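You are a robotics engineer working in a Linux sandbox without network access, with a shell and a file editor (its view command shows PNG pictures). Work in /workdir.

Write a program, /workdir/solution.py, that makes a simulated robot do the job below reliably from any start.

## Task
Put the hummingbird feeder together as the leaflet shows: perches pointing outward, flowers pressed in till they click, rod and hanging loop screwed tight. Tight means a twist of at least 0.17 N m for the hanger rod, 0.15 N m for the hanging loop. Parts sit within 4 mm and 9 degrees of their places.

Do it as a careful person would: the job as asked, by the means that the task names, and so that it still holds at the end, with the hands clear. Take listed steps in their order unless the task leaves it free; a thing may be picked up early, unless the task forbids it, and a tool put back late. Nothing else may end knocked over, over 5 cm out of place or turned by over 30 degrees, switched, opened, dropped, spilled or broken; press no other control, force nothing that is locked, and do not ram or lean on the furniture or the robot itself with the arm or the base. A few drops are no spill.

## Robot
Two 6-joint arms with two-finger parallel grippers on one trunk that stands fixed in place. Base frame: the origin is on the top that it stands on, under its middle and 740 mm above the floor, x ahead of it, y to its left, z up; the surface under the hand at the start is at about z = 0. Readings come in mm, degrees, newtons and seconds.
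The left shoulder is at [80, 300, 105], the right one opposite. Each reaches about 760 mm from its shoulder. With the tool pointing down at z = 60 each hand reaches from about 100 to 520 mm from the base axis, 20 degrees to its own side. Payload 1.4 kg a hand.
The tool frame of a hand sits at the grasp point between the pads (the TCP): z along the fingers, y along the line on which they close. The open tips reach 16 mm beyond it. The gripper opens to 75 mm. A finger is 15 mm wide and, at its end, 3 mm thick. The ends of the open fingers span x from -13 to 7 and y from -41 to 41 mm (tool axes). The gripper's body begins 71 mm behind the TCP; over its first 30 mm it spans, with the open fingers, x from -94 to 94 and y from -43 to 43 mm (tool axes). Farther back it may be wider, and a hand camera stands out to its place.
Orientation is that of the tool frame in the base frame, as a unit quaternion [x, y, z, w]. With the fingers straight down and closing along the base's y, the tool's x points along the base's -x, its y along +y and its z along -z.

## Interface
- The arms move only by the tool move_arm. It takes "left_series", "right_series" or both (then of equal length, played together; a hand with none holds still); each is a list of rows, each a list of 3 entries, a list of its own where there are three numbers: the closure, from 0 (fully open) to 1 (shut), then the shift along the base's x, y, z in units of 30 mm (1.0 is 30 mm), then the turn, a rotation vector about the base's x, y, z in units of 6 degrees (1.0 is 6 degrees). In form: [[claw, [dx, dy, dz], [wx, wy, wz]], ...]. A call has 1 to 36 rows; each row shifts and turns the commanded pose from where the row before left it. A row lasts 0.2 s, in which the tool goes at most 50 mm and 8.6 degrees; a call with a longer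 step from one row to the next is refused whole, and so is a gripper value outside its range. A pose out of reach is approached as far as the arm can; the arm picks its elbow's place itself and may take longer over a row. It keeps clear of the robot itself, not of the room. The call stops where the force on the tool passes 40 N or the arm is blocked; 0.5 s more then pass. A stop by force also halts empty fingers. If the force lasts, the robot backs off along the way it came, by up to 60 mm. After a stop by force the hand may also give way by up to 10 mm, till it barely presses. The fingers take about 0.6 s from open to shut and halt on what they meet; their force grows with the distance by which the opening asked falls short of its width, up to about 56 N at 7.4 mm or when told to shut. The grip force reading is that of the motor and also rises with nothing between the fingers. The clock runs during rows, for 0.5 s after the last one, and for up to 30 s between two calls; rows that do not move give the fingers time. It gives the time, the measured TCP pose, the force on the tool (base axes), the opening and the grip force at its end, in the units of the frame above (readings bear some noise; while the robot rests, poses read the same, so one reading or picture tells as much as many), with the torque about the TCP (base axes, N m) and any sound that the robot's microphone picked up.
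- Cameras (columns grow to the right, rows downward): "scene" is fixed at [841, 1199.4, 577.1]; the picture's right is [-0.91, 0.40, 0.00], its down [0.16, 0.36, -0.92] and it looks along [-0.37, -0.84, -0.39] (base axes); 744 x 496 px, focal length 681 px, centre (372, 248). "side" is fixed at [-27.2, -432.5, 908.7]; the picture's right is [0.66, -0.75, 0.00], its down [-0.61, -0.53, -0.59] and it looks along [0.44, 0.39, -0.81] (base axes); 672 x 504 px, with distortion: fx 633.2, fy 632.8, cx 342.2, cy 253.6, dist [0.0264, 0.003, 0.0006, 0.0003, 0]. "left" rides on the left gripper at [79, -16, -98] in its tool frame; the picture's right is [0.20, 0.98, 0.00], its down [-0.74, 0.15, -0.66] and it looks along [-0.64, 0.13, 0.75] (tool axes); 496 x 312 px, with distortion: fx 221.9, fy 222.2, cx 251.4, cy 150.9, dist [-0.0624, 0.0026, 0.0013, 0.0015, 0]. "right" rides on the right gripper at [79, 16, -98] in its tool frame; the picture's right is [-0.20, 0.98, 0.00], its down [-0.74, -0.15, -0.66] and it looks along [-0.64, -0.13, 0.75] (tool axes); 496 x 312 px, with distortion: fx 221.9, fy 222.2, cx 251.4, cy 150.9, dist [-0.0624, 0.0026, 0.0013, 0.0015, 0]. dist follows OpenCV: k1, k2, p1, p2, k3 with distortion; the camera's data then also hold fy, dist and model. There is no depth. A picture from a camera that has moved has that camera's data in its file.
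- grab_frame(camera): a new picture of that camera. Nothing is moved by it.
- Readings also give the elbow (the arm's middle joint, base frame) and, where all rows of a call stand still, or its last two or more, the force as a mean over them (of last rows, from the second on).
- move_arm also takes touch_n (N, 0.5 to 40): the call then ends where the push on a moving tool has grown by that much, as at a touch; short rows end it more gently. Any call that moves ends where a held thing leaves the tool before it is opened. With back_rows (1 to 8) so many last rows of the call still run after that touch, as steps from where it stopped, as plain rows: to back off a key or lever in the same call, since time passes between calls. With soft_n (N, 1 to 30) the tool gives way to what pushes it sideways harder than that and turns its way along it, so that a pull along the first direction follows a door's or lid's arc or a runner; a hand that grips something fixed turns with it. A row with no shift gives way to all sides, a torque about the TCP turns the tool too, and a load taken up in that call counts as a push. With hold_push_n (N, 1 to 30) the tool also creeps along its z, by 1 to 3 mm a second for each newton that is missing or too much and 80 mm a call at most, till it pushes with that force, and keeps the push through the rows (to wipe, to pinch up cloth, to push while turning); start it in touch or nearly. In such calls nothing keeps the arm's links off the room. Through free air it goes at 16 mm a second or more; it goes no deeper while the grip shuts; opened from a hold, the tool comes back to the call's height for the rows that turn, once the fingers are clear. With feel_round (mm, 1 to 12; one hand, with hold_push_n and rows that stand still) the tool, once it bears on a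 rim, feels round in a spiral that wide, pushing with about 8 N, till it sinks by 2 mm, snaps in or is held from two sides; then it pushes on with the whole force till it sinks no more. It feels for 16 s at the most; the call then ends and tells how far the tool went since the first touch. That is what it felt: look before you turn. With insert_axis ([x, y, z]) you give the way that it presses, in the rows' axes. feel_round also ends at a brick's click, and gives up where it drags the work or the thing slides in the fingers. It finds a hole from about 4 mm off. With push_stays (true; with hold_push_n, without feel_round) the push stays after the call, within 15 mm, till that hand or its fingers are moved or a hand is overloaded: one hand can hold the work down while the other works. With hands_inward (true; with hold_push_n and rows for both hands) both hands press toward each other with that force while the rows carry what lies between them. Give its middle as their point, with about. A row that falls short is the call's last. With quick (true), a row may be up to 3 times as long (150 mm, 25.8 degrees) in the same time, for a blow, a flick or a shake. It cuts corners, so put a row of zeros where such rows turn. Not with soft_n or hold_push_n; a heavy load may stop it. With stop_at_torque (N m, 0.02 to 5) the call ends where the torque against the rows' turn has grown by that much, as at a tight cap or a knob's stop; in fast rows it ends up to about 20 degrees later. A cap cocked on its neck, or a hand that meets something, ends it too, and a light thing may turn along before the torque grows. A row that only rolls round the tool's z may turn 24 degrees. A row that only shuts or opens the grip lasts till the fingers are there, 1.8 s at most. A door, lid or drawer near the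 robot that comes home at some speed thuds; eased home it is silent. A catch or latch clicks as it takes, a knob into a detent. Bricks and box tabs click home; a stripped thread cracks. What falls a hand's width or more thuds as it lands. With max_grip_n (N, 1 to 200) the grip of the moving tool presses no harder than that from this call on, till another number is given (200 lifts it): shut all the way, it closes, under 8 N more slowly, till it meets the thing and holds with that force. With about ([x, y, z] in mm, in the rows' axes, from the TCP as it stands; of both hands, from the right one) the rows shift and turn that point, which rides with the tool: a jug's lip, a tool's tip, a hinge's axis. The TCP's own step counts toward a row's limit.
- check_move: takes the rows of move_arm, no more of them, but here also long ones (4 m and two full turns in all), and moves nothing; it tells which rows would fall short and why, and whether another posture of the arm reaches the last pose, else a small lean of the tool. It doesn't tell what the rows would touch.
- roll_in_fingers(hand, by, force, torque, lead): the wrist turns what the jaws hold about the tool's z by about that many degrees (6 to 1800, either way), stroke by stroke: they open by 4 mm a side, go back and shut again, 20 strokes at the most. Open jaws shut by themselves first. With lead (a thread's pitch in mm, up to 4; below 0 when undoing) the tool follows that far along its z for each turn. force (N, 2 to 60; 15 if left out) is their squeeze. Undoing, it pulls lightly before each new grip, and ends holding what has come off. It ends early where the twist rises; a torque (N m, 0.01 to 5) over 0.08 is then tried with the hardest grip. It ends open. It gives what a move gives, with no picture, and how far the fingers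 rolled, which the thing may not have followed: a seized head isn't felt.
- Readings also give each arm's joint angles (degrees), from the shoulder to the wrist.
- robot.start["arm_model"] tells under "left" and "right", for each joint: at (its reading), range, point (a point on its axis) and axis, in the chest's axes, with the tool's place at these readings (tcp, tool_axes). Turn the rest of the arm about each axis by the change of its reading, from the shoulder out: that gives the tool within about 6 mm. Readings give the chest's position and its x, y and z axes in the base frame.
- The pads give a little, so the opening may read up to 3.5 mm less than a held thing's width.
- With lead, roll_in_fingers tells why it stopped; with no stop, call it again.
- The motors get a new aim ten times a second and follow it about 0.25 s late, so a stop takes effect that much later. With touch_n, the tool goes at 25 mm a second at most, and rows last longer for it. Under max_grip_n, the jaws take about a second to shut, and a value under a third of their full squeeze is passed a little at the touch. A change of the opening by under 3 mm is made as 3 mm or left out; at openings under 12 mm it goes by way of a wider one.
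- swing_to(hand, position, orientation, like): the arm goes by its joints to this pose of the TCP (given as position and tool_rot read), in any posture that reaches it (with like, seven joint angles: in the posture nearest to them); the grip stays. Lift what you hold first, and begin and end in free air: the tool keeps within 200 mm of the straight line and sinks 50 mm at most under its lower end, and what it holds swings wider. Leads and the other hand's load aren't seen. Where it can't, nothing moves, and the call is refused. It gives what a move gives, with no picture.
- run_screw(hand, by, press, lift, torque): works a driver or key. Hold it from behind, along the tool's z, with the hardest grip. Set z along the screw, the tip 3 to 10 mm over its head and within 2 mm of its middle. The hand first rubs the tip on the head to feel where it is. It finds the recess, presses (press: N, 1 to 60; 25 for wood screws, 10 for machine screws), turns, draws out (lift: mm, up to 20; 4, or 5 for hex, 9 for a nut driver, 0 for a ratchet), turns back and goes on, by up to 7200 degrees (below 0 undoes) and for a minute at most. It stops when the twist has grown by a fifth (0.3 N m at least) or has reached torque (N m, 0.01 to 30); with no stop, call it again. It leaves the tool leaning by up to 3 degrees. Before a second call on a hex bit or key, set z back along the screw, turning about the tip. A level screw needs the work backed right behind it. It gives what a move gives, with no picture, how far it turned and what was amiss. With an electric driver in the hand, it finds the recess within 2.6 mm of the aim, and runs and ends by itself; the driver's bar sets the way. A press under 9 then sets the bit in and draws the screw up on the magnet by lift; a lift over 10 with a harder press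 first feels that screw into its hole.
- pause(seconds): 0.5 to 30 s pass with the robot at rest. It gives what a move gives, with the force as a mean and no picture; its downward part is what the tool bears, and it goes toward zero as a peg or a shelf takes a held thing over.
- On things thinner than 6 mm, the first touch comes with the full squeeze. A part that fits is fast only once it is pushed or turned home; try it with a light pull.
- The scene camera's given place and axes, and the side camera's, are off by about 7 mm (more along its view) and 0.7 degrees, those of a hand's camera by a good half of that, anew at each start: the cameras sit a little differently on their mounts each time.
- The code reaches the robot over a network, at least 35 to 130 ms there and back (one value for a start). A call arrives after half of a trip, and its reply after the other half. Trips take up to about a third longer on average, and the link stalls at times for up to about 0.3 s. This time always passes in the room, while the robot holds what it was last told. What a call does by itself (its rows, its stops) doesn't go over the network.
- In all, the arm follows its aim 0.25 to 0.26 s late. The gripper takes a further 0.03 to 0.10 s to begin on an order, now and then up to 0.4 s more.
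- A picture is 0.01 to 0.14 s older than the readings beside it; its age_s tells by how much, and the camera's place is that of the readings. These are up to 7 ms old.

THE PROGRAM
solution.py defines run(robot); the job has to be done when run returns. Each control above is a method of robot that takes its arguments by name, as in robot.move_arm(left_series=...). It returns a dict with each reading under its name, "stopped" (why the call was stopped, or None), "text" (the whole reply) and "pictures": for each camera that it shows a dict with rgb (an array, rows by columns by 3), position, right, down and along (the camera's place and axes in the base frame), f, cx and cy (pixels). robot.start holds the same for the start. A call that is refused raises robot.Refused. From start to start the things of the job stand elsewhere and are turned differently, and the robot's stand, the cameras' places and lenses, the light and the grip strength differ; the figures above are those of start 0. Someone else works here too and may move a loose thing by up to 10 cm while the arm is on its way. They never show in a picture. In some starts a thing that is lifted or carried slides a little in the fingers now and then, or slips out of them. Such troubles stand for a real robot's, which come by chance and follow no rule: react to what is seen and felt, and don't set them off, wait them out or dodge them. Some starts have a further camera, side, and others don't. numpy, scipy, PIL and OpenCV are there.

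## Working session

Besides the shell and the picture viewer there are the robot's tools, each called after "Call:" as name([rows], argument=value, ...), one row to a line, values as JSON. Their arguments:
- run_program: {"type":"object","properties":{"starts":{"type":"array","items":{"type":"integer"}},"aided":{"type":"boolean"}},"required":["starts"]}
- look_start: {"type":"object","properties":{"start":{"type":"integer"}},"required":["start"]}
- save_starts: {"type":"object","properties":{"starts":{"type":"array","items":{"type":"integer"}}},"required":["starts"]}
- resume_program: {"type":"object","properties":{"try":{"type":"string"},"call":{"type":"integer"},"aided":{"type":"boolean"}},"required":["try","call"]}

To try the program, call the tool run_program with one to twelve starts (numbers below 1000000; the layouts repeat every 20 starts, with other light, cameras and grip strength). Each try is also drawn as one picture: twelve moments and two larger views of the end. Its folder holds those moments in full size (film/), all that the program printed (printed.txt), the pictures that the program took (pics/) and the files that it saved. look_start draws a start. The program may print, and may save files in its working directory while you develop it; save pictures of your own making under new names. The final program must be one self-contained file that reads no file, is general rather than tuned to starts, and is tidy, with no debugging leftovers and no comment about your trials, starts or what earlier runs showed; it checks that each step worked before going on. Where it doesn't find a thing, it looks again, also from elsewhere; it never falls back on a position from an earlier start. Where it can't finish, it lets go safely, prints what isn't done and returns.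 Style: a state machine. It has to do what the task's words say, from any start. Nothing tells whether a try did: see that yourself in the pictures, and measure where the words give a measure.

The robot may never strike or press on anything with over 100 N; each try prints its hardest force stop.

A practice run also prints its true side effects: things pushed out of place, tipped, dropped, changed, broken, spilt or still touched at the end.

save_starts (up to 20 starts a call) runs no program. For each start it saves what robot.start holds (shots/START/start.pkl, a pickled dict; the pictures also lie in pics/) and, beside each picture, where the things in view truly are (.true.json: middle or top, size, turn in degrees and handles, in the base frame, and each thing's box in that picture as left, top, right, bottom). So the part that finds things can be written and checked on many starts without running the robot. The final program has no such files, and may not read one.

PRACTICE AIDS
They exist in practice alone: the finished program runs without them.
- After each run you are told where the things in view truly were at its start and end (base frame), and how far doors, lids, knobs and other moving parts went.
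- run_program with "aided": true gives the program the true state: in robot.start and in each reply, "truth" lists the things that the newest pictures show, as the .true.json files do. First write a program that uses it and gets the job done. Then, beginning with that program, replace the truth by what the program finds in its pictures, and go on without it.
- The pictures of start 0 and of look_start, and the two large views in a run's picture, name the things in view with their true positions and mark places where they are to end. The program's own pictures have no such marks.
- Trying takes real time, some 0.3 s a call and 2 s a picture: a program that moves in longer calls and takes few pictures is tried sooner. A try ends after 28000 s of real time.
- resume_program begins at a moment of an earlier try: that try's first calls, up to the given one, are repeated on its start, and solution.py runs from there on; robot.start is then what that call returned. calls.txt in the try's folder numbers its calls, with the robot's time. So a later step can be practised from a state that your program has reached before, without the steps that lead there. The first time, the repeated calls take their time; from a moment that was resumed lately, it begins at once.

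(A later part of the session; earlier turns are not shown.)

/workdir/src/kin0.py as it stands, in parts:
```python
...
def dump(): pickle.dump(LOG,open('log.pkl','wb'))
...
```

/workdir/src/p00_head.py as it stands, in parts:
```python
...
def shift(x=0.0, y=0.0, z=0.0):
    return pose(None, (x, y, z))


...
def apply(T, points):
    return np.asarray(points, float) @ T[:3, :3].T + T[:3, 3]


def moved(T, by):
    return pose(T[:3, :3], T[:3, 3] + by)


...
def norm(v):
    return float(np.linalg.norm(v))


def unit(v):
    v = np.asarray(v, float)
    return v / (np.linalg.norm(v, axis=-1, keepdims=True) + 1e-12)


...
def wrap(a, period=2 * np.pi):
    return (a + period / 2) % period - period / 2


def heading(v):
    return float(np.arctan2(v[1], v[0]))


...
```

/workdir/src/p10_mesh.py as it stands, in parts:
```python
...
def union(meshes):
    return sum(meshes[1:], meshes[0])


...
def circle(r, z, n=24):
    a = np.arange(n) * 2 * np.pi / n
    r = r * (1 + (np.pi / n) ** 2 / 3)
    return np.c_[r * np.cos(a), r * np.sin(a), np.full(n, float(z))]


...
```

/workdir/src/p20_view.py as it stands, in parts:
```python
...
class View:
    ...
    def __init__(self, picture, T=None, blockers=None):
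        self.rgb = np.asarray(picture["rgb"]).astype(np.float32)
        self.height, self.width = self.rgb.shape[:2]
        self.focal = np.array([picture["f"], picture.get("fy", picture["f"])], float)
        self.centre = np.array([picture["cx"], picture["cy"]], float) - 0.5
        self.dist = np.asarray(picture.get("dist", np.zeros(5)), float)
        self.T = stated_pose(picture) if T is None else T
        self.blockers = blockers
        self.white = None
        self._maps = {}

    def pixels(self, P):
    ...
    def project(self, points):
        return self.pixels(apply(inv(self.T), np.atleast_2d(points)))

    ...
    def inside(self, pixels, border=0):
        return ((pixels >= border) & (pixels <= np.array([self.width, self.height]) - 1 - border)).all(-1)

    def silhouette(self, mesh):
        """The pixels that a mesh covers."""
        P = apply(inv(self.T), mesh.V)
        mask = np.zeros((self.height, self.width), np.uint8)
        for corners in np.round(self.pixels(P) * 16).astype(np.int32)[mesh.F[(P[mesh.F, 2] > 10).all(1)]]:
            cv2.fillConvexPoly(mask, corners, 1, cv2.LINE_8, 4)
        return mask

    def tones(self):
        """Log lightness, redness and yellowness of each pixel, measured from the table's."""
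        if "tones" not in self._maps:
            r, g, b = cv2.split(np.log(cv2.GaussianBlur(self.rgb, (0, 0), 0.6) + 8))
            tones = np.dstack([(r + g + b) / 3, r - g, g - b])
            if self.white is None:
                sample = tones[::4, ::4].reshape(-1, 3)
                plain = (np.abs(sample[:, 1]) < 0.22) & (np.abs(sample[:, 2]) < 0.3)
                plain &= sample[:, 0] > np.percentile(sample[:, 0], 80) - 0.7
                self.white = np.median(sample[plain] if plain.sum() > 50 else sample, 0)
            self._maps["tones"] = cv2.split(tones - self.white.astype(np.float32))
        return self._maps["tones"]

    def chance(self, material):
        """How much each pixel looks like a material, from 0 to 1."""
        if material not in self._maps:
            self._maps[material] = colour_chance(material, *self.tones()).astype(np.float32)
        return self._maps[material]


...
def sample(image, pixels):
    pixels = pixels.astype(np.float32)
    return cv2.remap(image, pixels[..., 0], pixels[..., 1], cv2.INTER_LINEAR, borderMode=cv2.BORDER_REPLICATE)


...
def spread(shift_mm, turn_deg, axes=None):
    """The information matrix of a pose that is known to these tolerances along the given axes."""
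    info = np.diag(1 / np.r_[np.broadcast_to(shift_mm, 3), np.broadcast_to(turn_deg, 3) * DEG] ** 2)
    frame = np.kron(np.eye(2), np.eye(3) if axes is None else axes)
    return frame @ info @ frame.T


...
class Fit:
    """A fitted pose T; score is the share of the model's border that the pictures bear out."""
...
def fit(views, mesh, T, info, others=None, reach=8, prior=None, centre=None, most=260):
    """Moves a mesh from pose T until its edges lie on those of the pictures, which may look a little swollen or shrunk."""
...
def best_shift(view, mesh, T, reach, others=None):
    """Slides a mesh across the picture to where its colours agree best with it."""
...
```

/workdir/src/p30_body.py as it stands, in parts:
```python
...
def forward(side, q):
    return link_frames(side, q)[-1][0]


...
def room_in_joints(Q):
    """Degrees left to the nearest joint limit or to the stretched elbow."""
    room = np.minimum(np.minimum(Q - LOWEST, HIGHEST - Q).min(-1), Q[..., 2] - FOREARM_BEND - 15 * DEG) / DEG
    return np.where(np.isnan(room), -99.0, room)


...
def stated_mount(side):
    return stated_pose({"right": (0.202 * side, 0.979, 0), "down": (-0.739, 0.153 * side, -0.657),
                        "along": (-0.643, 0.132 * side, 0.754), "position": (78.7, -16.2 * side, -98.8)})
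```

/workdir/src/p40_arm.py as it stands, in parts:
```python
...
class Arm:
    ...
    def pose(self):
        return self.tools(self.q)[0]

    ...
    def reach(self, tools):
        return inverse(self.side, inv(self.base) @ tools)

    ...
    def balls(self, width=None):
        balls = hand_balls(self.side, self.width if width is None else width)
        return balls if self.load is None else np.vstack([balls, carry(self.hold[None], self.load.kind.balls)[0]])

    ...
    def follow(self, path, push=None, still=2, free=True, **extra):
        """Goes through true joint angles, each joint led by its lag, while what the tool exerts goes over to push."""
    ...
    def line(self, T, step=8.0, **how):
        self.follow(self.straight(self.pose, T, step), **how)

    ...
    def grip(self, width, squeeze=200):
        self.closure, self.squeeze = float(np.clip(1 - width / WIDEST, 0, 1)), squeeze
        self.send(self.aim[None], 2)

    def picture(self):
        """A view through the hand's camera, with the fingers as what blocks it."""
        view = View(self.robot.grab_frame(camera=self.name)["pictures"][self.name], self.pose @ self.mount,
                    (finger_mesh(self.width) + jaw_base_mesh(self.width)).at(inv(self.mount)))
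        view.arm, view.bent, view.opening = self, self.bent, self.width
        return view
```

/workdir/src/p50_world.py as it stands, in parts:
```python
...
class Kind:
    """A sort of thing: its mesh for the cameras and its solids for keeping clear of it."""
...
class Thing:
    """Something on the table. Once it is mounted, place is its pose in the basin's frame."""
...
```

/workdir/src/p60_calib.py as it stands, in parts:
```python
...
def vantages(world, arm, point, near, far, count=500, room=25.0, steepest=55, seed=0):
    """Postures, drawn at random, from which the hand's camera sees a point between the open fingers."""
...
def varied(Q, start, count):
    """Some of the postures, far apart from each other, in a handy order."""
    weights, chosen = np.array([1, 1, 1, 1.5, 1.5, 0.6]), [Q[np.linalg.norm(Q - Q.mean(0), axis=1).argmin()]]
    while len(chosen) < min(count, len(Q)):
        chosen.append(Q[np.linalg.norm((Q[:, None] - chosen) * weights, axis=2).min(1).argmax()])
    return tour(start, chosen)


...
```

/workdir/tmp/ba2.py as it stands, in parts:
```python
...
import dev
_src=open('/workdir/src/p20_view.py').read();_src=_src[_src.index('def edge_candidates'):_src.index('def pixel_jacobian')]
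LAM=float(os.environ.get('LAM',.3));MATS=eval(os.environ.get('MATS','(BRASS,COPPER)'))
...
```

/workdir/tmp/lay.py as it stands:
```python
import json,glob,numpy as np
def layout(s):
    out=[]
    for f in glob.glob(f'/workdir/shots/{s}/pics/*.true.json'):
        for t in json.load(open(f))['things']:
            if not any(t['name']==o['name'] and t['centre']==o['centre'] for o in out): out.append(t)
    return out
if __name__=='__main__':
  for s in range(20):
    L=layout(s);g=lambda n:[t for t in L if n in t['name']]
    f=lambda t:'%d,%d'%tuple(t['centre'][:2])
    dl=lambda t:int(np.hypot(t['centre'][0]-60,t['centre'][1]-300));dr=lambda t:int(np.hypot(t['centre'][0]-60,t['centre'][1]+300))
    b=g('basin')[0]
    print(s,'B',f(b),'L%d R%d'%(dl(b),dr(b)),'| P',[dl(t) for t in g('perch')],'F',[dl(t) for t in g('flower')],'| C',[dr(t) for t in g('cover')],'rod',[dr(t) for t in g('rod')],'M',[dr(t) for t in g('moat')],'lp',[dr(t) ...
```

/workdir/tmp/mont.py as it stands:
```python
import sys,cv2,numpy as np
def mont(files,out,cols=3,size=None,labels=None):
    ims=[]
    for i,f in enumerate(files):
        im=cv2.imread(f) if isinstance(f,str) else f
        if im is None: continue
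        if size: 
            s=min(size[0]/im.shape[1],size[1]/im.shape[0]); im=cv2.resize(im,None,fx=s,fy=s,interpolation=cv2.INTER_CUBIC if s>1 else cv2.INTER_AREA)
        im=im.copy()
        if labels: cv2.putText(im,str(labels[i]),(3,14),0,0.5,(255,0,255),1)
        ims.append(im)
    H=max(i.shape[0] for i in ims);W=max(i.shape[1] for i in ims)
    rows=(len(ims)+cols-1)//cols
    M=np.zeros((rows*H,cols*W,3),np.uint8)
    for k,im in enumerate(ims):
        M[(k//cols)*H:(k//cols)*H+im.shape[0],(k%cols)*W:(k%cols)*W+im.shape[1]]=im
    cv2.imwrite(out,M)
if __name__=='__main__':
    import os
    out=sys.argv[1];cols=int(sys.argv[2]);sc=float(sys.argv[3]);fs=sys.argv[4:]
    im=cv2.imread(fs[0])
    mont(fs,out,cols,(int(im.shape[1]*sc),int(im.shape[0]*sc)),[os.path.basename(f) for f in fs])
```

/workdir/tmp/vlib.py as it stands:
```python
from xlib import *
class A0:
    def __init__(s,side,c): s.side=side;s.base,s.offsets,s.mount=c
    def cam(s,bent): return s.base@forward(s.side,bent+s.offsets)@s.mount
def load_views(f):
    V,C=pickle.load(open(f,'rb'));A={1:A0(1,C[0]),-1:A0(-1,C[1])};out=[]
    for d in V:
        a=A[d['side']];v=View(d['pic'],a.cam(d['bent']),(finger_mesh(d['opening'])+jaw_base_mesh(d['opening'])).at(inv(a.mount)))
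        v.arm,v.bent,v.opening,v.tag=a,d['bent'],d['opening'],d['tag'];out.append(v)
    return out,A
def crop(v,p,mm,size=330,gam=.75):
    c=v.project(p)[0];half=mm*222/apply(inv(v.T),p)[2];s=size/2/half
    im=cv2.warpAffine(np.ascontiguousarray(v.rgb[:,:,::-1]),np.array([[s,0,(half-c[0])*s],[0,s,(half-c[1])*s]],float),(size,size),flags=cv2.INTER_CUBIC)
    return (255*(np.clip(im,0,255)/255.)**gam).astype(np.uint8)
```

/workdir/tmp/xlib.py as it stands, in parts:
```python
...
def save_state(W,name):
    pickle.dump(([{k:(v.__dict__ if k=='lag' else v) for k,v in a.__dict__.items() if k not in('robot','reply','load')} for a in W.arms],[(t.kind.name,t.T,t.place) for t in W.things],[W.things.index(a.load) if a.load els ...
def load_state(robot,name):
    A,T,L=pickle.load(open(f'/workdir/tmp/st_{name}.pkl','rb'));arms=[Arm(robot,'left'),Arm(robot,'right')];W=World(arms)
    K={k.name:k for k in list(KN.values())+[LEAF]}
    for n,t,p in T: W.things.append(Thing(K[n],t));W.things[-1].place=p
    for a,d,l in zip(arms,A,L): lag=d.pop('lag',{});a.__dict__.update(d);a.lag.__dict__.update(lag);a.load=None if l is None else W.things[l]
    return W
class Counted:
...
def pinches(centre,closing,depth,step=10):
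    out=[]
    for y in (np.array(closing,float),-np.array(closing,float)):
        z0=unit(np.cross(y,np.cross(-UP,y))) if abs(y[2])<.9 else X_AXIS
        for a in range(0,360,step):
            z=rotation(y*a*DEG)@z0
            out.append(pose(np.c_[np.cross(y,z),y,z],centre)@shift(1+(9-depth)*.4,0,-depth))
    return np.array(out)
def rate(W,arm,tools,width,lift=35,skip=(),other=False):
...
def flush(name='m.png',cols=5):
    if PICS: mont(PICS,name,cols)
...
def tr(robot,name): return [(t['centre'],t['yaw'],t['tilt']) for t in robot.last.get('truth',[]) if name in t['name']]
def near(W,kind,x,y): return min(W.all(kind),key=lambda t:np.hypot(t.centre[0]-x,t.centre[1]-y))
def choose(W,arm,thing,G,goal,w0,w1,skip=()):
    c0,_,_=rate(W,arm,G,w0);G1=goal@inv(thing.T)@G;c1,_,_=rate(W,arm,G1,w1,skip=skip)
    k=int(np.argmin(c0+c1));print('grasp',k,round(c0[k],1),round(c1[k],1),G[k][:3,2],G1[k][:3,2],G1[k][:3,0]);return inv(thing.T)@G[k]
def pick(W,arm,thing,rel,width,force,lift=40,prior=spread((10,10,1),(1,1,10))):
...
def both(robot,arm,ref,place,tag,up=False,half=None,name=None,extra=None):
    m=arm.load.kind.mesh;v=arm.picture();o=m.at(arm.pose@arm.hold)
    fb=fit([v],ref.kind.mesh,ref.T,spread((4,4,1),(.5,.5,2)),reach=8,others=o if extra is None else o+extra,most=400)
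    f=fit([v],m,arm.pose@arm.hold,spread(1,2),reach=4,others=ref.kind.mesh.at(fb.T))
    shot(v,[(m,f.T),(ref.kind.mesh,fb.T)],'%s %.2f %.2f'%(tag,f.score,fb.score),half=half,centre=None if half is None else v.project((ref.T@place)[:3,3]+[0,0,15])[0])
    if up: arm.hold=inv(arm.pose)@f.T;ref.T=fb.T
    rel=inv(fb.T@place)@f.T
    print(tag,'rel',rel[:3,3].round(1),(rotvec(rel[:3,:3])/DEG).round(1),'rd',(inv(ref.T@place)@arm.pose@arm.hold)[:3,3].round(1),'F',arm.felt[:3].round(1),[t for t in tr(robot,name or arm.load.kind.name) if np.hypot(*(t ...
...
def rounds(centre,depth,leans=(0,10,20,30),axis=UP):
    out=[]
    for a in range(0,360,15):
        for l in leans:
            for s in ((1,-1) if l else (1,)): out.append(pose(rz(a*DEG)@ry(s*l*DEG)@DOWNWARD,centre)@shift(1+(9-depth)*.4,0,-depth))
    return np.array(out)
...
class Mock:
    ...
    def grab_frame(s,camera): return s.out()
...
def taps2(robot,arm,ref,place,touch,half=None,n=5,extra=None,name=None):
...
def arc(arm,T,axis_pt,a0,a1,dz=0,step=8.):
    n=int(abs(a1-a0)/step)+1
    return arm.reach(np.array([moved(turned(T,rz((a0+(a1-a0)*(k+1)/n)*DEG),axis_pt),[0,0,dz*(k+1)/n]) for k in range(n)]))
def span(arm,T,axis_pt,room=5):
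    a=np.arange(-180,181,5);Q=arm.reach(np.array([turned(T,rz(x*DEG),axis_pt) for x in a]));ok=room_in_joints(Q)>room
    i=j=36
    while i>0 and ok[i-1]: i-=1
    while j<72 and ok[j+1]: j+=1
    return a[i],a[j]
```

```bash
cd /workdir && python - <<'EOF'
import sys;sys.path.insert(0,'tmp')
from mont import mont
import cv2,glob
d='runs/029_start6/'
ims=[cv2.resize(cv2.imread(d+'film/'+f),(620,413)) for f in ('04_661s.png','05_698s.png','07_736s.png')]+[cv2.resize(cv2.imread(f),(620,390)) for f in [sorted(glob.glob('runs/028_start6/pics/*.png'))[-1],d+'pics/370_right.png',d+'pics/373_right.png']]
mont(ims,'tmp/o.png',3)
EOF
```

```text
(no output)
```

View /workdir/tmp/o.png

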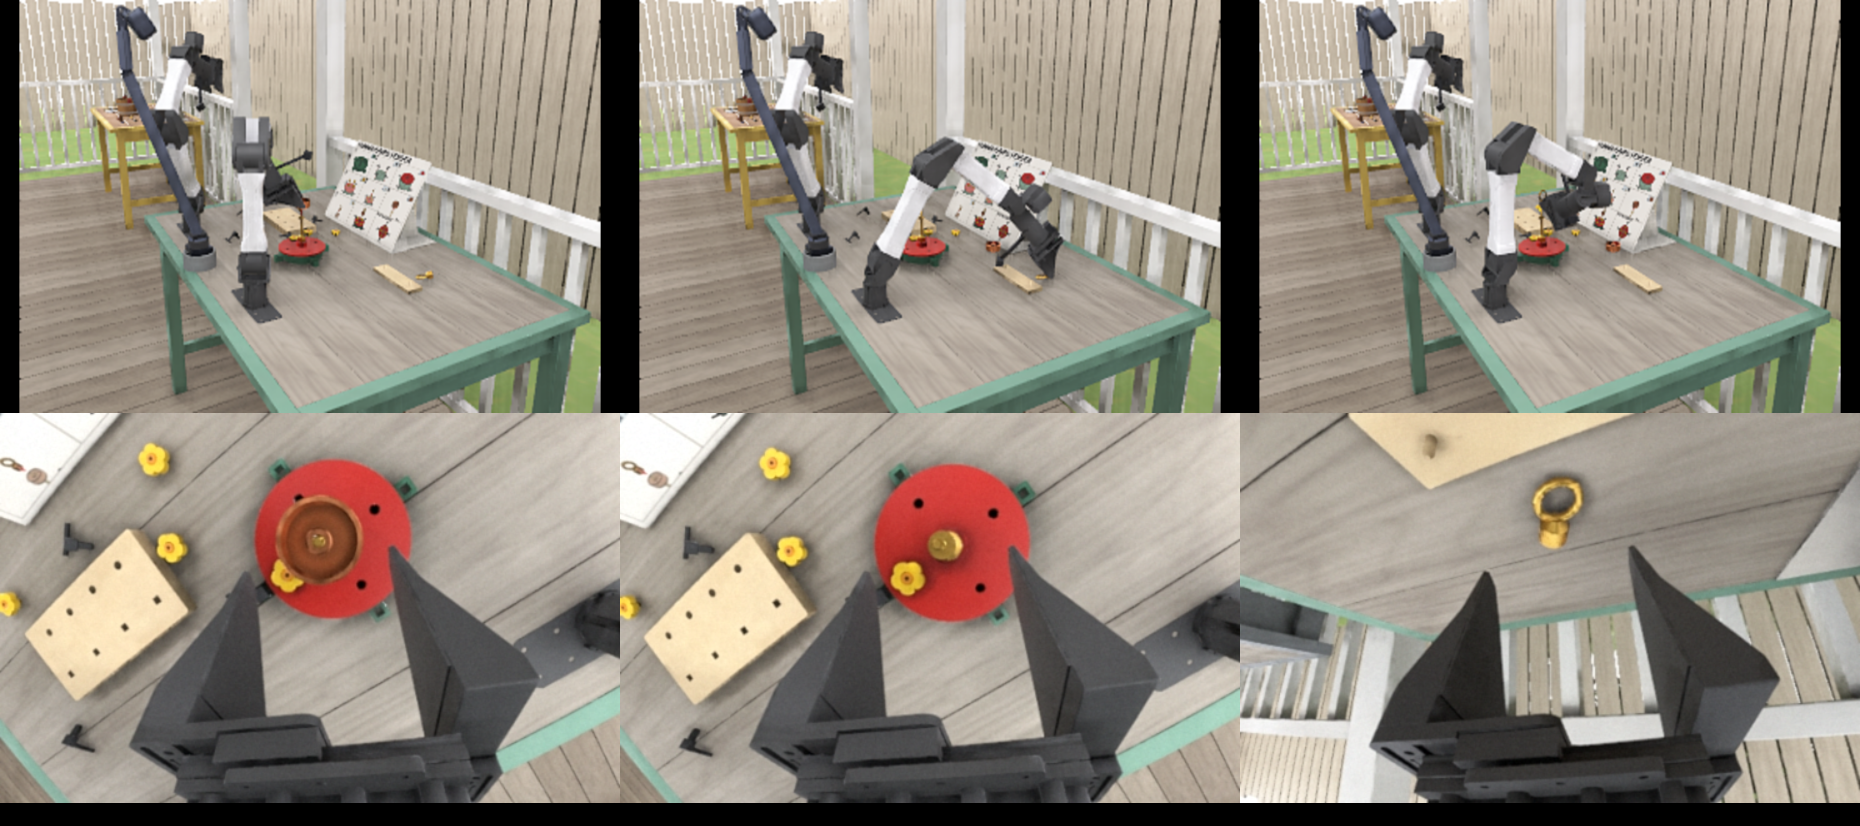

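```bash
cd /workdir
cat >> tmp/xlib.py <<'EOF'
def assembly(W,T,parts):
    return Thing(Kind('asm',union([BASIN.mesh]+[k.mesh.at(p) for k,p in parts]),[]),T)
EOF
cat > solution.py <<'EOF'
import sys;sys.path.insert(0,'/workdir/tmp')
from xlib import *
def run(robot):
    robot=Counted(robot)
    W=load_state(robot,'r4');L,R=W.arms;B=W.all(BASIN)[0];D=R.load;R.load=None;C=W.all(COVER)[0]
    D.T=pose(None,(299.3,-99.5,53.7));R.line(moved(R.pose,[0,0,1])@shift(z=-45))
    parts=[(COVER,shift(z=RIM_Z)),(ROD,shift(z=53.6)),(FLOWER,inv(B.T)@near(W,FLOWER,300,-50).T)]
    A=assembly(W,pose(B.T[:3,:3],(299.5,-99.5,0)),parts)
    M=W.all(MOAT)[0];place=pose(A.T[:3,:3].T@rz(.6)@M.T[:3,:3],(0,0,128.3))
    G=M.T@rounds((0,0,10),6,leans=(20,30));G1=A.T@place@shift(z=20)
    rel=choose(W,R,M,G,G1,70,56)
    pick(W,R,M,rel,70,25,lift=35,prior=spread((10,10,1),(1,1,1)))
    W.go(R,moved(A.T@place,[0,0,31.5+16])@inv(R.hold))
    both(robot,R,A,place,'h',True,70,'moat');print(A.T[:3,3])
    goal=taps2(robot,R,A,place,31.5,70,n=5,name='moat')
    R.line(moved(goal,[0,0,-2])@inv(R.hold),2.5,free=False);both(robot,R,A,place,'end',False,70,'moat')
    R.grip(70);R.load=None;M.T=goal;R.line(R.pose@shift(z=-40));R.picture();print(tr(robot,'moat'))
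    A=assembly(W,A.T,parts+[(MOAT,place)]);P=W.all(LOOP)[0]
    Q=vantages(W,R,P.centre,130,200,3000,30,60);vs=[]
    for q in varied(Q,R.q,2): W.go(R,q);vs.append(R.picture())
    f=fit(vs,LOOP.mesh,best_shift(vs[0],LOOP.mesh,P.T,14),spread((10,10,2),(8,8,10)));P.T=f.T;print(f.score,P.T[2,:3])
    y=unit(np.cross(P.T[:3,2],UP));G=pinches(apply(P.T,(0,0,7)),y,9,step=5)
    best=None
    for a in range(0,360,15):
        goal=pose(rz(a*DEG),A.T[:3,3]+[0,0,159.8]);c=rate(W,R,G,34)[0]+rate(W,R,goal@inv(P.T)@G,26,skip=(D,))[0]
        if best is None or c.min()<best[0]: best=(c.min(),goal)
    place=inv(A.T)@best[1]
    rel=choose(W,R,P,G,best[1],34,26,skip=(D,))
    pick(W,R,P,rel,34,40,lift=35,prior=spread((4,4,1),(3,3,5)))
    W.go(R,moved(A.T@place,[0,0,16])@inv(R.hold))
    both(robot,R,A,place,'h',True,50,'loop');print(A.T[:3,3])
    goal=taps2(robot,R,A,place,0,50,n=5,name='loop')
    R.line(moved(goal,[0,0,-10])@inv(R.hold),1.5,free=False);both(robot,R,A,place,'end',False,50,'loop')
    B.T=A.T;print('calls',robot.n);save_state(W,'l2')
    flush()
EOF
```

```text
(no output)
```

Call:
resume_program(try="026_start6", call=286, aided=true)

```text
start 6: the program ran to its end; ended at 724 s after 46 calls; force stops 0; side effects: hb loop is still touched; picture: runs/030_start6/film.png
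truly, at the start (base frame, mm): feeder basin middle [300.0, -100.0, 34.0], turned -179.0 degrees; feeder cover middle [298.0, -327.0, 10.0], turned 166.0 degrees; bird perch middle [161.0, 143.0, 6.0], turned -176.0 degrees; bird perch middle [290.0, 375.0, 6.0], turned 138.0 degrees; bird perch middle [488.0, 157.0, 6.0], turned 40.0 degrees; bird perch middle [286.0, 261.0, 6.0], turned 100.0 degrees; ant moat middle [502.0, -250.0, 10.0], turned 60.0 degrees; feeding flower middle [485.0, 4.0, 11.0], turned 46.0 degrees; feeding flower middle [401.0, 48.0, 11.0], turned -66.0 degrees; feeding flower middle [497.0, 304.0, 11.0], turned -63.0 degrees; feeding flower middle [310.0, 87.0, 11.0], turned -53.0 degrees; hanger rod middle [470.0, -310.0, 66.0], turned -90.0 degrees; hanging loop middle [546.0, -397.0, 8.0], turned -120.0 degrees; leaflet middle [658.0, 2.0, 133.0], turned -89.0 degrees
truly, at the end (base frame, mm): feeder basin middle [301.0, -100.0, 34.0], turned -179.0 degrees; feeder cover middle [300.0, -100.0, 44.0], turned -178.0 degrees; bird perch middle [161.0, 143.0, 6.0], turned -176.0 degrees; bird perch middle [290.0, 375.0, 6.0], turned 138.0 degrees; bird perch middle [488.0, 157.0, 6.0], turned 40.0 degrees; bird perch middle [299.0, 0.0, 24.0], turned 91.0 degrees; ant moat middle [300.0, -100.0, 139.0], turned 95.0 degrees; feeding flower middle [485.0, 4.0, 11.0], turned 46.0 degrees; feeding flower middle [401.0, 48.0, 11.0], turned -66.0 degrees; feeding flower middle [497.0, 304.0, 11.0], turned -63.0 degrees; feeding flower middle [299.0, -50.0, 40.0], turned -71.0 degrees; hanger rod middle [301.0, -100.0, 107.0], turned -60.0 degrees; hanging loop middle [300.0, -100.0, 177.0], turned -165.0 degrees; leaflet middle [658.0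, 2.0, 133.0], turned -89.0 degrees
grasp 18 2.4 1.9 [ 0.25 -0.43 -0.87] [ 0.45 -0.22 -0.87] [ 0.78 -0.37  0.5 ]
d [-0.2  -0.05  1.96  1.01 -0.27 -0.02]
grip p [-0.48  0.57 -0.84] r [-0.47  0.35  0.03] F [0.2 1.6 4. ] M [ 0.    0.13 -0.03] w 49.2  25.2
hold [ 0.19  0.43 -0.02  0.13  0.17 -0.03] [-0.22  0.07 -2.  ]
h rel [ 1.8  0.2 43.6] [ 0.2  0.6 -0.1] rd [ 1.8  0.2 43.6] F [ 0.3 -0.8  0.6] [([299.0, -99.0, 180.0], 94.0, 1)] 
[298.74 -99.9    0.97]
   hover [-1.09  0.71] 2.5
   hover [-0.23  0.71] 2.5
   hover [ 0.5  -0.38] 2.6
   hover [-0.59  0.05] 2.3
h0 rel [-1.   0.6 33.1] [ 0.  -0.3 -0.8] rd [-0.3  0.9 33.8] F [ 0.1 -0.3  1.3] [([298.0, -101.0, 171.0], 94.0, 0)] 
0 rel [ 0.4 -0.4 26.2] [ 0.1  1.1 -0.9] rd [ 0.4 -0.4 26.2] F [-0.3 -1.4 -0.3] [([300.0, -99.0, 163.0], 94.0, 1)] 
end rel [-0.5  0.5  2.2] [-0.4 -0.1 -1.2] rd [-0.1 -0.2  1.5] F [-0.1  1.9  3.8] [([300.0, -100.0, 139.0], 95.0, 0)] 
[([300.0, -100.0, 139.0], 95.0, 0)]
0.8795515662858809 [ 0.14  0.96 -0.25]
grasp 63 2.7 2.6 [ 0.62 -0.34 -0.71] [-0.1   0.86 -0.5 ] [-0.06  0.5   0.86]
d [-2.95  2.4   2.37 -0.19  3.33 -0.06]
grip p [-2.06 -0.15  0.85] r [-0.32  0.01 -0.02] F [-3.   0.2  0.3] M [0.03 0.   0.03] w 18.8  35.6
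hold [ 0.46 -0.91 -0.75 -4.72  0.11  2.5 ] [-0.03 -0.22 -2.37]
h rel [ 0.2 -2.7 12.7] [ 0.5 -0.4  0.4] rd [ 0.2 -2.7 12.7] F [ 0.1 -0.3  0.7] [([298.0, -97.0, 196.0], -165.0, 1)] 
[ 299.34 -100.44    1.79]
   hover [0.43 0.44] 1.4
   hover [0.21 1.5 ] 2.4
   hover [0.14 0.23] 0.8
h0 rel [ 0.1 -0.3  1. ] [-0.3  1.3 -0.3] rd [ 0.  -0.2  0.8] F [-0.  -0.7  0.6] [([298.0, -100.0, 184.0], -166.0, 2)] 
0 rel [-0.7 -0.3 -6.2] [-0.2  0.2 -1. ] rd [-0.7 -0.3 -6.2] F [-1.8 -1.4  0.4] [([300.0, -100.0, 178.0], -166.0, 2)] 
end rel [-0.6 -0.2 -7. ] [-1.3 -0.7 -0.7] rd [-0.2 -0.1 -7.6] F [-2.4 -1.1  2.2] [([300.0, -100.0, 177.0], -165.0, 0)] 
calls 46
```

```bash
cd /workdir && cat > solution.py <<'EOF'
import sys;sys.path.insert(0,'/workdir/tmp')
from xlib import *
def run(robot):
    robot=Counted(robot)
    W=load_state(robot,'l2');L,R=W.arms;B=W.all(BASIN)[0];P=R.load
    def rep(tag):
        robot.grab_frame(camera='right');print(tag,'F',R.felt[:3].round(1),'M',R.felt[3:],'w',R.width,'g',R.reply['right_grasp_force'],'psi %.1f'%(wrap(heading(R.pose[:3,1])-heading(T[:3,1]))/DEG),[(t[0][2],t[1],t[2]) for t in tr(robot,'loop')],[t[1] for t in tr(robot,'rod')],[t[:2] for t in tr(robot,'basin')],R.heard.strip(),R.reply['clock'])
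    P.T=R.pose@R.hold;R.grip(40);R.load=None;R.line(R.pose@shift(z=-40));T=R.pose;rep('off')
    ax=B.T[:3,3].copy();P.T=pose(rz(heading(P.T[:3,0])),(ax[0],ax[1],152.6))
    best=None
    for lean in (-40,-30,-20,20,30,40):
        for k in (0,180):
            T=P.T@pose(rz(k*DEG)@ry(lean*DEG)@DOWNWARD,(0,0,45))@shift(3.4,0,-3)
            if room_in_joints(R.reach(T))<5: continue
            lo,hi=span(R,T,ax);print(lean,k,lo,hi)
            if best is None or hi-lo-abs(lean)>best[0]: best=(hi-lo-abs(lean),T,lo,hi)
    _,T,lo,hi=best
    if hi-lo>170: m=(hi+lo)/2;lo,hi=min(m-85,0),max(m+85,0)
    R.grip(46);W.go(R,T@shift(z=-35));R.line(T,5);at=0
    for k in range(13):
        R.grip(0,10);w=R.width;g=heading(R.pose[:3,1])-heading(T[:3,1])
        try: R.follow(arc(R,T,ax,at,lo,-.4),free=False,stop_at_torque=.12);at=lo
        except Trouble as e: print(e);at=wrap(heading(R.pose[:3,1])-heading(T[:3,1]))/DEG
        rep('s%d %.1f'%(k,w))
        if at!=lo: break
        T=moved(T,[0,0,-.45]);R.grip(46);R.follow(arc(R,T,ax,at,hi));at=hi
    print('calls',robot.n);save_state(W,'l3');pickle.dump((T,ax,at,lo,hi),open('/workdir/tmp/l3x.pkl','wb'))
EOF
```

```text
(no output)
```

Call:
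resume_program(try="030_start6", call=332, aided=true)

```text
start 6: the program ran to its end; ended at 846 s after 39 calls; force stops 0; side effects: hb loop is still touched; picture: runs/031_start6/film.png
truly, at the start (base frame, mm): feeder basin middle [300.0, -100.0, 34.0], turned -179.0 degrees; feeder cover middle [298.0, -327.0, 10.0], turned 166.0 degrees; bird perch middle [161.0, 143.0, 6.0], turned -176.0 degrees; bird perch middle [290.0, 375.0, 6.0], turned 138.0 degrees; bird perch middle [488.0, 157.0, 6.0], turned 40.0 degrees; bird perch middle [286.0, 261.0, 6.0], turned 100.0 degrees; ant moat middle [502.0, -250.0, 10.0], turned 60.0 degrees; feeding flower middle [485.0, 4.0, 11.0], turned 46.0 degrees; feeding flower middle [401.0, 48.0, 11.0], turned -66.0 degrees; feeding flower middle [497.0, 304.0, 11.0], turned -63.0 degrees; feeding flower middle [310.0, 87.0, 11.0], turned -53.0 degrees; hanger rod middle [470.0, -310.0, 66.0], turned -90.0 degrees; hanging loop middle [546.0, -397.0, 8.0], turned -120.0 degrees; leaflet middle [658.0, 2.0, 133.0], turned -89.0 degrees
truly, at the end (base frame, mm): feeder basin middle [301.0, -100.0, 34.0], turned -179.0 degrees; feeder cover middle [300.0, -100.0, 44.0], turned -178.0 degrees; bird perch middle [161.0, 143.0, 6.0], turned -176.0 degrees; bird perch middle [290.0, 375.0, 6.0], turned 138.0 degrees; bird perch middle [488.0, 157.0, 6.0], turned 40.0 degrees; bird perch middle [299.0, 0.0, 24.0], turned 91.0 degrees; ant moat middle [300.0, -100.0, 139.0], turned 89.0 degrees; feeding flower middle [485.0, 4.0, 11.0], turned 46.0 degrees; feeding flower middle [401.0, 48.0, 11.0], turned -66.0 degrees; feeding flower middle [497.0, 304.0, 11.0], turned -63.0 degrees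; feeding flower middle [299.0, -50.0, 40.0], turned -71.0 degrees; hanger rod middle [301.0, -100.0, 107.0], turned -66.0 degrees; hanging loop middle [300.0, -100.0, 174.0], turned -174.0 degrees; leaflet middle [658.0, 2.0, 133.0], turned -89.0 degrees
off F [-2.9  1.6 -0.9] M [ 0.01  0.06 -0.04] w 39.9 g 0.1 psi 0.0 [(177.0, -165.0, 0)] [-60.0] [([301.0, -100.0, 34.0], -179.0)]  728.2
-40 180 -40 90
-30 180 -35 85
-20 180 -25 75
s0 5.3 F [-0.2 -2.7 -2.5] M [0.03 0.03 0.05] w 5.3 g 11.1 psi -39.8 [(177.0, 155.0, 0)] [-60.0] [([301.0, -100.0, 34.0], -179.0)]  746.0
s1 5.3 F [-1.6 -2.2 -0. ] M [-0.02  0.08  0.04] w 5.3 g 12.9 psi -39.4 [(176.0, -25.0, 0)] [-61.0] [([301.0, -100.0, 34.0], -179.0)]  762.0
s2 5.1 F [-0.8 -1.9 -1.8] M [0.03 0.06 0.08] w 5.3 g 12.6 psi -39.2 [(176.0, 155.0, 0)] [-61.0] [([301.0, -100.0, 34.0], -179.0)]  778.5
s3 5.1 F [-1.  -2.   0.4] M [0.04 0.05 0.04] w 5.1 g 12.8 psi -39.4 [(175.0, -25.0, 0)] [-61.0] [([301.0, -100.0, 34.0], -179.0)]  795.4
s4 5.3 F [-0.3 -2.4 -1.4] M [-0.01  0.03  0.03] w 5.3 g 12.5 psi -39.7 [(175.0, 155.0, 0)] [-61.0] [([301.0, -100.0, 34.0], -179.0)]  813.0
s5 5.1 F [-0.7 -1.7 -2.2] M [0.02 0.03 0.04] w 5.1 g 12.8 psi -39.6 [(174.0, -25.0, 0)] [-62.0] [([301.0, -100.0, 34.0], -179.0)]  829.4
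KEY stopped in row 15 (right hand) the torque grew by the amount asked; the commanded pose is now the measured one
the right arm was stopped: stopped in row 15 (right hand): the torque grew by the amount asked; the commanded pose is now the measured one
s6 5.3 F [0.7 1.7 0. ] M [ 0.02  0.   -0.02] w 5.3 g 12.0 psi -9.2 [(174.0, -174.0, 0)] [-66.0] [([301.0, -100.0, 34.0], -179.0)]  846.2
calls 39
```

```bash
cd /workdir
cat > solution.py <<'EOF'
import sys;sys.path.insert(0,'/workdir/tmp')
from xlib import *
def run(robot):
    robot=Counted(robot)
    W=load_state(robot,'l3');L,R=W.arms;B=W.all(BASIN)[0];T,ax,at,lo,hi=pickle.load(open('/workdir/tmp/l3x.pkl','rb'))
    def rep(tag):
        robot.grab_frame(camera='right');print(tag,'F',R.felt[:3].round(1),'M',R.felt[3:],'w',R.width,'psi %.1f'%(wrap(heading(R.pose[:3,1])-heading(T[:3,1]))/DEG),[(t[0][2],t[1],t[2]) for t in tr(robot,'loop')],[t[1] for t in tr(robot,'rod')],[t[:2] for t in tr(robot,'basin')],R.heard.strip())
    rep('start');R.grip(0,200);rep('shut')
    for n in (0,0,0,8,8,8,16,16):
        R.follow(arc(R,T,ax,at,at-4.5,0,2),push=np.r_[0,0,-n,0,0,0.],free=False,still=0);at-=4.5;rep('n%d'%n)
    R.line(R.pose,push=FREE,free=False);R.grip(46);rep('open')
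EOF
```

```text
(no output)
```

Call:
resume_program(try="031_start6", call=371, aided=true)

```text
start 6: the program ran to its end; ended at 863 s after 22 calls; force stops 0; side effects: none; picture: runs/032_start6/film.png
truly, at the start (base frame, mm): feeder basin middle [300.0, -100.0, 34.0], turned -179.0 degrees; feeder cover middle [298.0, -327.0, 10.0], turned 166.0 degrees; bird perch middle [161.0, 143.0, 6.0], turned -176.0 degrees; bird perch middle [290.0, 375.0, 6.0], turned 138.0 degrees; bird perch middle [488.0, 157.0, 6.0], turned 40.0 degrees; bird perch middle [286.0, 261.0, 6.0], turned 100.0 degrees; ant moat middle [502.0, -250.0, 10.0], turned 60.0 degrees; feeding flower middle [485.0, 4.0, 11.0], turned 46.0 degrees; feeding flower middle [401.0, 48.0, 11.0], turned -66.0 degrees; feeding flower middle [497.0, 304.0, 11.0], turned -63.0 degrees; feeding flower middle [310.0, 87.0, 11.0], turned -53.0 degrees; hanger rod middle [470.0, -310.0, 66.0], turned -90.0 degrees; hanging loop middle [546.0, -397.0, 8.0], turned -120.0 degrees; leaflet middle [658.0, 2.0, 133.0], turned -89.0 degrees
truly, at the end (base frame, mm): feeder basin middle [301.0, -100.0, 34.0], turned -180.0 degrees; feeder cover middle [300.0, -101.0, 44.0], turned -179.0 degrees; bird perch middle [161.0, 143.0, 6.0], turned -176.0 degrees; bird perch middle [290.0, 375.0, 6.0], turned 138.0 degrees; bird perch middle [488.0, 157.0, 6.0], turned 40.0 degrees; bird perch middle [300.0, 0.0, 24.0], turned 90.0 degrees; ant moat middle [300.0, -100.0, 139.0], turned 73.0 degrees; feeding flower middle [485.0, 4.0, 11.0], turned 46.0 degrees; feeding flower middle [401.0, 48.0, 11.0], turned -66.0 degrees; feeding flower middle [497.0, 304.0, 11.0],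 turned -63.0 degrees; feeding flower middle [299.0, -51.0, 40.0], turned -71.0 degrees; hanger rod middle [301.0, -100.0, 107.0], turned -81.0 degrees; hanging loop middle [300.0, -100.0, 174.0], turned 153.0 degrees; leaflet middle [658.0, 2.0, 133.0], turned -89.0 degrees
start F [0.7 1.7 0. ] M [ 0.02  0.   -0.02] w 5.3 psi -9.2 [(174.0, -174.0, 0)] [-66.0] [([301.0, -100.0, 34.0], -179.0)] 
shut F [-0.2  1.3  2. ] M [ 0.05 -0.08 -0.04] w 4.8 psi -8.8 [(174.0, -174.0, 0)] [-66.0] [([301.0, -100.0, 34.0], -179.0)] 
n0 F [-0.1 -2.4 -3.4] M [-0.02 -0.11  0.2 ] w 4.8 psi -10.8 [(174.0, -176.0, 0)] [-67.0] [([301.0, -100.0, 34.0], -179.0)] 
n0 F [ 0.1 -1.8 -4.1] M [-0.03  0.06  0.23] w 4.8 psi -15.1 [(174.0, 179.0, 0)] [-69.0] [([301.0, -100.0, 34.0], -180.0)] 
n0 F [ 0.1 -2.4 -3.3] M [-0.04  0.02  0.23] w 4.8 psi -19.9 [(174.0, 175.0, 0)] [-71.0] [([301.0, -100.0, 34.0], -180.0)] 
n8 F [ 0.4 -2.1  4.6] M [0.   0.08 0.3 ] w 4.8 psi -24.2 [(174.0, 171.0, 0)] [-73.0] [([301.0, -100.0, 34.0], -180.0)] 
n8 F [ 1.2 -1.5  4.5] M [-0.03  0.13  0.36] w 4.8 psi -28.5 [(174.0, 166.0, 0)] [-75.0] [([301.0, -100.0, 34.0], -180.0)] 
n8 F [ 0.4 -1.2  3.9] M [0.02 0.   0.35] w 4.8 psi -33.0 [(174.0, 162.0, 0)] [-77.0] [([301.0, -100.0, 34.0], -180.0)] 
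n16 F [ 0.8 -1.5 14.1] M [0.01 0.08 0.38] w 4.8 psi -37.5 [(174.0, 158.0, 0)] [-79.0] [([301.0, -100.0, 34.0], -180.0)] 
n16 F [ 1.3 -1.9 13.4] M [0.   0.05 0.48] w 4.8 psi -42.1 [(174.0, 153.0, 0)] [-81.0] [([301.0, -100.0, 34.0], -180.0)] 
open F [0.9 1.6 1. ] M [0.02 0.04 0.01] w 46.0 psi -41.1 [(174.0, 153.0, 0)] [-81.0] [([301.0, -100.0, 34.0], -180.0)]
```

```bash
cd /workdir
python -c "
import sys;sys.path.insert(0,'tmp')
from lay import layout
for s in range(20): print(s,[(t['centre'][:2],t['yaw']) for t in layout(s) if t['name']=='leaflet'],[t['centre'][:2] for t in layout(s) if 'rod' in t['name']],[t['centre'][:2] for t in layout(s) if 'basin' in t['name']],len(layout(s)))
"
cat > src/p70_find.py <<'EOF'
# ---------------------------------------------------------------- finding things
SPACING = 4.0
TABLE = np.stack(np.meshgrid(np.arange(40, 720, SPACING), np.arange(-720, 720, SPACING), indexing="ij"), -1)


def on_table(z, cells=TABLE):
    return np.concatenate([cells, np.full(cells.shape[:-1] + (1,), float(z))], -1)


def agreement(views, images, points):
    """What the views, on average, show at some points; low where hardly any of them sees the point."""
    total, weight = np.zeros(points.shape[:-1]), 0.15
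    for view, image in zip(views, images):
        P = apply(inv(view.T), points.reshape(-1, 3))
        distance = np.linalg.norm(P, axis=1)
        pixels = view.pixels(P).reshape(points.shape[:-1] + (2,))
        seen = ((P[:, 2] > 0.55 * distance) * np.minimum(350 / distance, 1) ** 2).reshape(total.shape)
        seen = seen * view.inside(pixels) * sample(view.clear, pixels)
        total, weight = total + seen * sample(image, pixels), weight + seen
    return total / weight


def peaks(level, apart, least, most=12):
    """The cells of a map of the table that stand out, the highest first."""
    level, found = level.copy(), []
    while len(found) < most and level.max() > least:
        cell = np.unravel_index(level.argmax(), level.shape)
        found.append(cell)
        level[np.linalg.norm(TABLE - TABLE[cell], axis=-1) < apart] = 0
    return found


def smooth(image, sigma):
    return cv2.GaussianBlur(image, (0, 0), sigma)


def sight_basin(view, T, turns=(0,)):
    """The basin as one view has it, when the view's own pose may be some degrees off."""
    if not view.inside(view.project(apply(T, BASIN.centre)), 25)[0]:
        return Fit(T)
    T = best_shift(view, BASIN.mesh, T, 42)
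    return max((fit([view], BASIN.mesh, T @ pose(rz(turn * DEG)), spread(25, 8), reach=16, most=400) for turn in turns),
               key=lambda found: found.score * min(found.seen / 250, 1))


def find_basin(views):
    level = smooth(agreement(views, [view.chance(GREEN) for view in views], on_table(22)), 30 / SPACING)
    for cell in peaks(level, 120, 0.15, 4):
        T = shift(*TABLE[cell])
        near = sorted(views, key=lambda view: norm(view.T[:3, 3] - T[:3, 3]) * (1 + norm(view.project(T[:3, 3])[0] - (250, 100)) / 200))
        found = max((sight_basin(view, T, range(0, 90, 15)) for view in near[:3]), key=lambda found: found.score * min(found.seen / 250, 1))
        if found.score > 0.62 and found.seen > 200:
            return pose(rz(heading(found.T[:3, 0])), (*found.T[:2, 3], 0))
    return None


EOF
python - <<'EOF'
s=open('src/p20_view.py').read()
s=s.replace("""        self.white = None
""","""        self.white = None
        self.clear = np.ones((self.height, self.width), np.float32)   # 0 where the robot is in the way
""",1)
s=s.replace('''    def tones(self):''','''    def hide(self, balls):
        """Marks what the gripper and some balls cover as not seen."""
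        mask = cv2.dilate(self.silhouette(self.blockers.at(self.T)), np.ones((11, 11), np.uint8))
        P = apply(inv(self.T), balls[:, :3])
        for centre, depth, radius in zip(self.pixels(P), P[:, 2], balls[:, 3]):
            if depth > 1.5 * radius:
                cv2.circle(mask, centre.astype(int).tolist(), int(1.2 * radius * self.focal[0] / depth + 4), 1, -1)
        self.clear = 1 - mask.astype(np.float32)

    def tones(self):''')
open('src/p20_view.py','w').write(s)
EOF
cat > tmp/d1.py <<'EOF'
from vlib import *
for s in (0,3):
    views,A=load_views(f'/workdir/runs/021_start{s}/v.pkl');views=views[:12]
    for v in views: v.T=forward(v.arm.side,v.bent)@stated_mount(v.arm.side);v.hide(np.zeros((0,4)))
    t=time.time();T=find_basin(views);print(T[:2,3],heading(T[:3,0])/DEG,time.time()-t)
    print([(round(f.score,2),int(f.seen)) for f in [sight_basin(v,T) for v in views]],time.time()-t)
    mont([v.rgb[:,:,::-1].astype(np.uint8) for v in views],f'o{s}.png',4)
EOF
cd tmp && python d1.py
```

```text
0 [([672.0, 12.0], -92.0)] [[470.0, -210.0]] [[428.0, 37.0]] 14
1 [([666.0, -94.0], -92.0)] [[470.0, -310.0]] [[325.0, -72.0]] 14
2 [([626.0, -65.0], -88.0)] [[420.0, -260.0]] [[208.0, -33.0]] 14
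3 [([669.0, -3.0], -94.0)] [[470.0, -310.0]] [[417.0, -127.0]] 14
4 [([655.0, -160.0], -91.0)] [[470.0, -310.0]] [[324.0, -87.0]] 14
5 [([668.0, 95.0], -95.0)] [[470.0, -210.0]] [[413.0, 41.0]] 14
6 [([658.0, 2.0], -89.0)] [[470.0, -310.0]] [[300.0, -100.0]] 14
7 [([644.0, 66.0], -90.0)] [[470.0, -110.0]] [[229.0, 106.0]] 14
8 [] [[470.0, -110.0]] [[312.0, 68.0]] 13
9 [] [[470.0, -110.0]] [[377.0, 90.0]] 13
10 [([672.0, -31.0], -90.0)] [[470.0, -210.0]] [[400.0, 0.0]] 14
11 [([588.0, 52.0], -88.0)] [[420.0, -260.0]] [[291.0, -22.0]] 14
12 [([620.0, 158.0], -87.0)] [[420.0, -60.0]] [[349.0, 189.0]] 14
13 [] [[470.0, -410.0]] [[355.0, -206.0]] 13
14 [([639.0, -13.0], -92.0)] [[470.0, -160.0]] [[413.0, 6.0]] 14
15 [([590.0, -29.0], -91.0)] [[420.0, -260.0]] [[369.0, -38.0]] 14
16 [([660.0, -22.0], -90.0)] [[470.0, -210.0]] [[416.0, 5.0]] 14
17 [([604.0, -73.0], -96.0)] [[420.0, -210.0]] [[228.0, 67.0]] 14
18 [([609.0, -86.0], -89.0)] [[470.0, -310.0]] [[381.0, -61.0]] 14
19 [([677.0, -102.0], -90.0)] [[470.0, -310.0]] [[423.0, -85.0]] 14
[429.75  52.52] -6.603036496820143 0.583855152130127
[(0.0, 0), (0.0, 0), (np.float64(0.81), 322), (np.float64(0.96), 114), (0.0, 0), (np.float64(0.98), 329), (0.0, 0), (np.float64(0.94), 501), (np.float64(0.93), 50), (np.float64(0.97), 337), (0.0, 0), (0.0, 0)] 0.767890453338623
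[ 412.03 -129.49] -7.146116171420044 0.38455772399902344
[(0.0, 0), (0.0, 0), (np.float64(0.77), 301), (np.float64(0.94), 500), (0.0, 0), (0.0, 0), (0.0, 0), (np.float64(0.92), 592), (0.0, 0), (0.0, 0), (0.0, 0), (0.0, 0)] 0.4786968231201172
```

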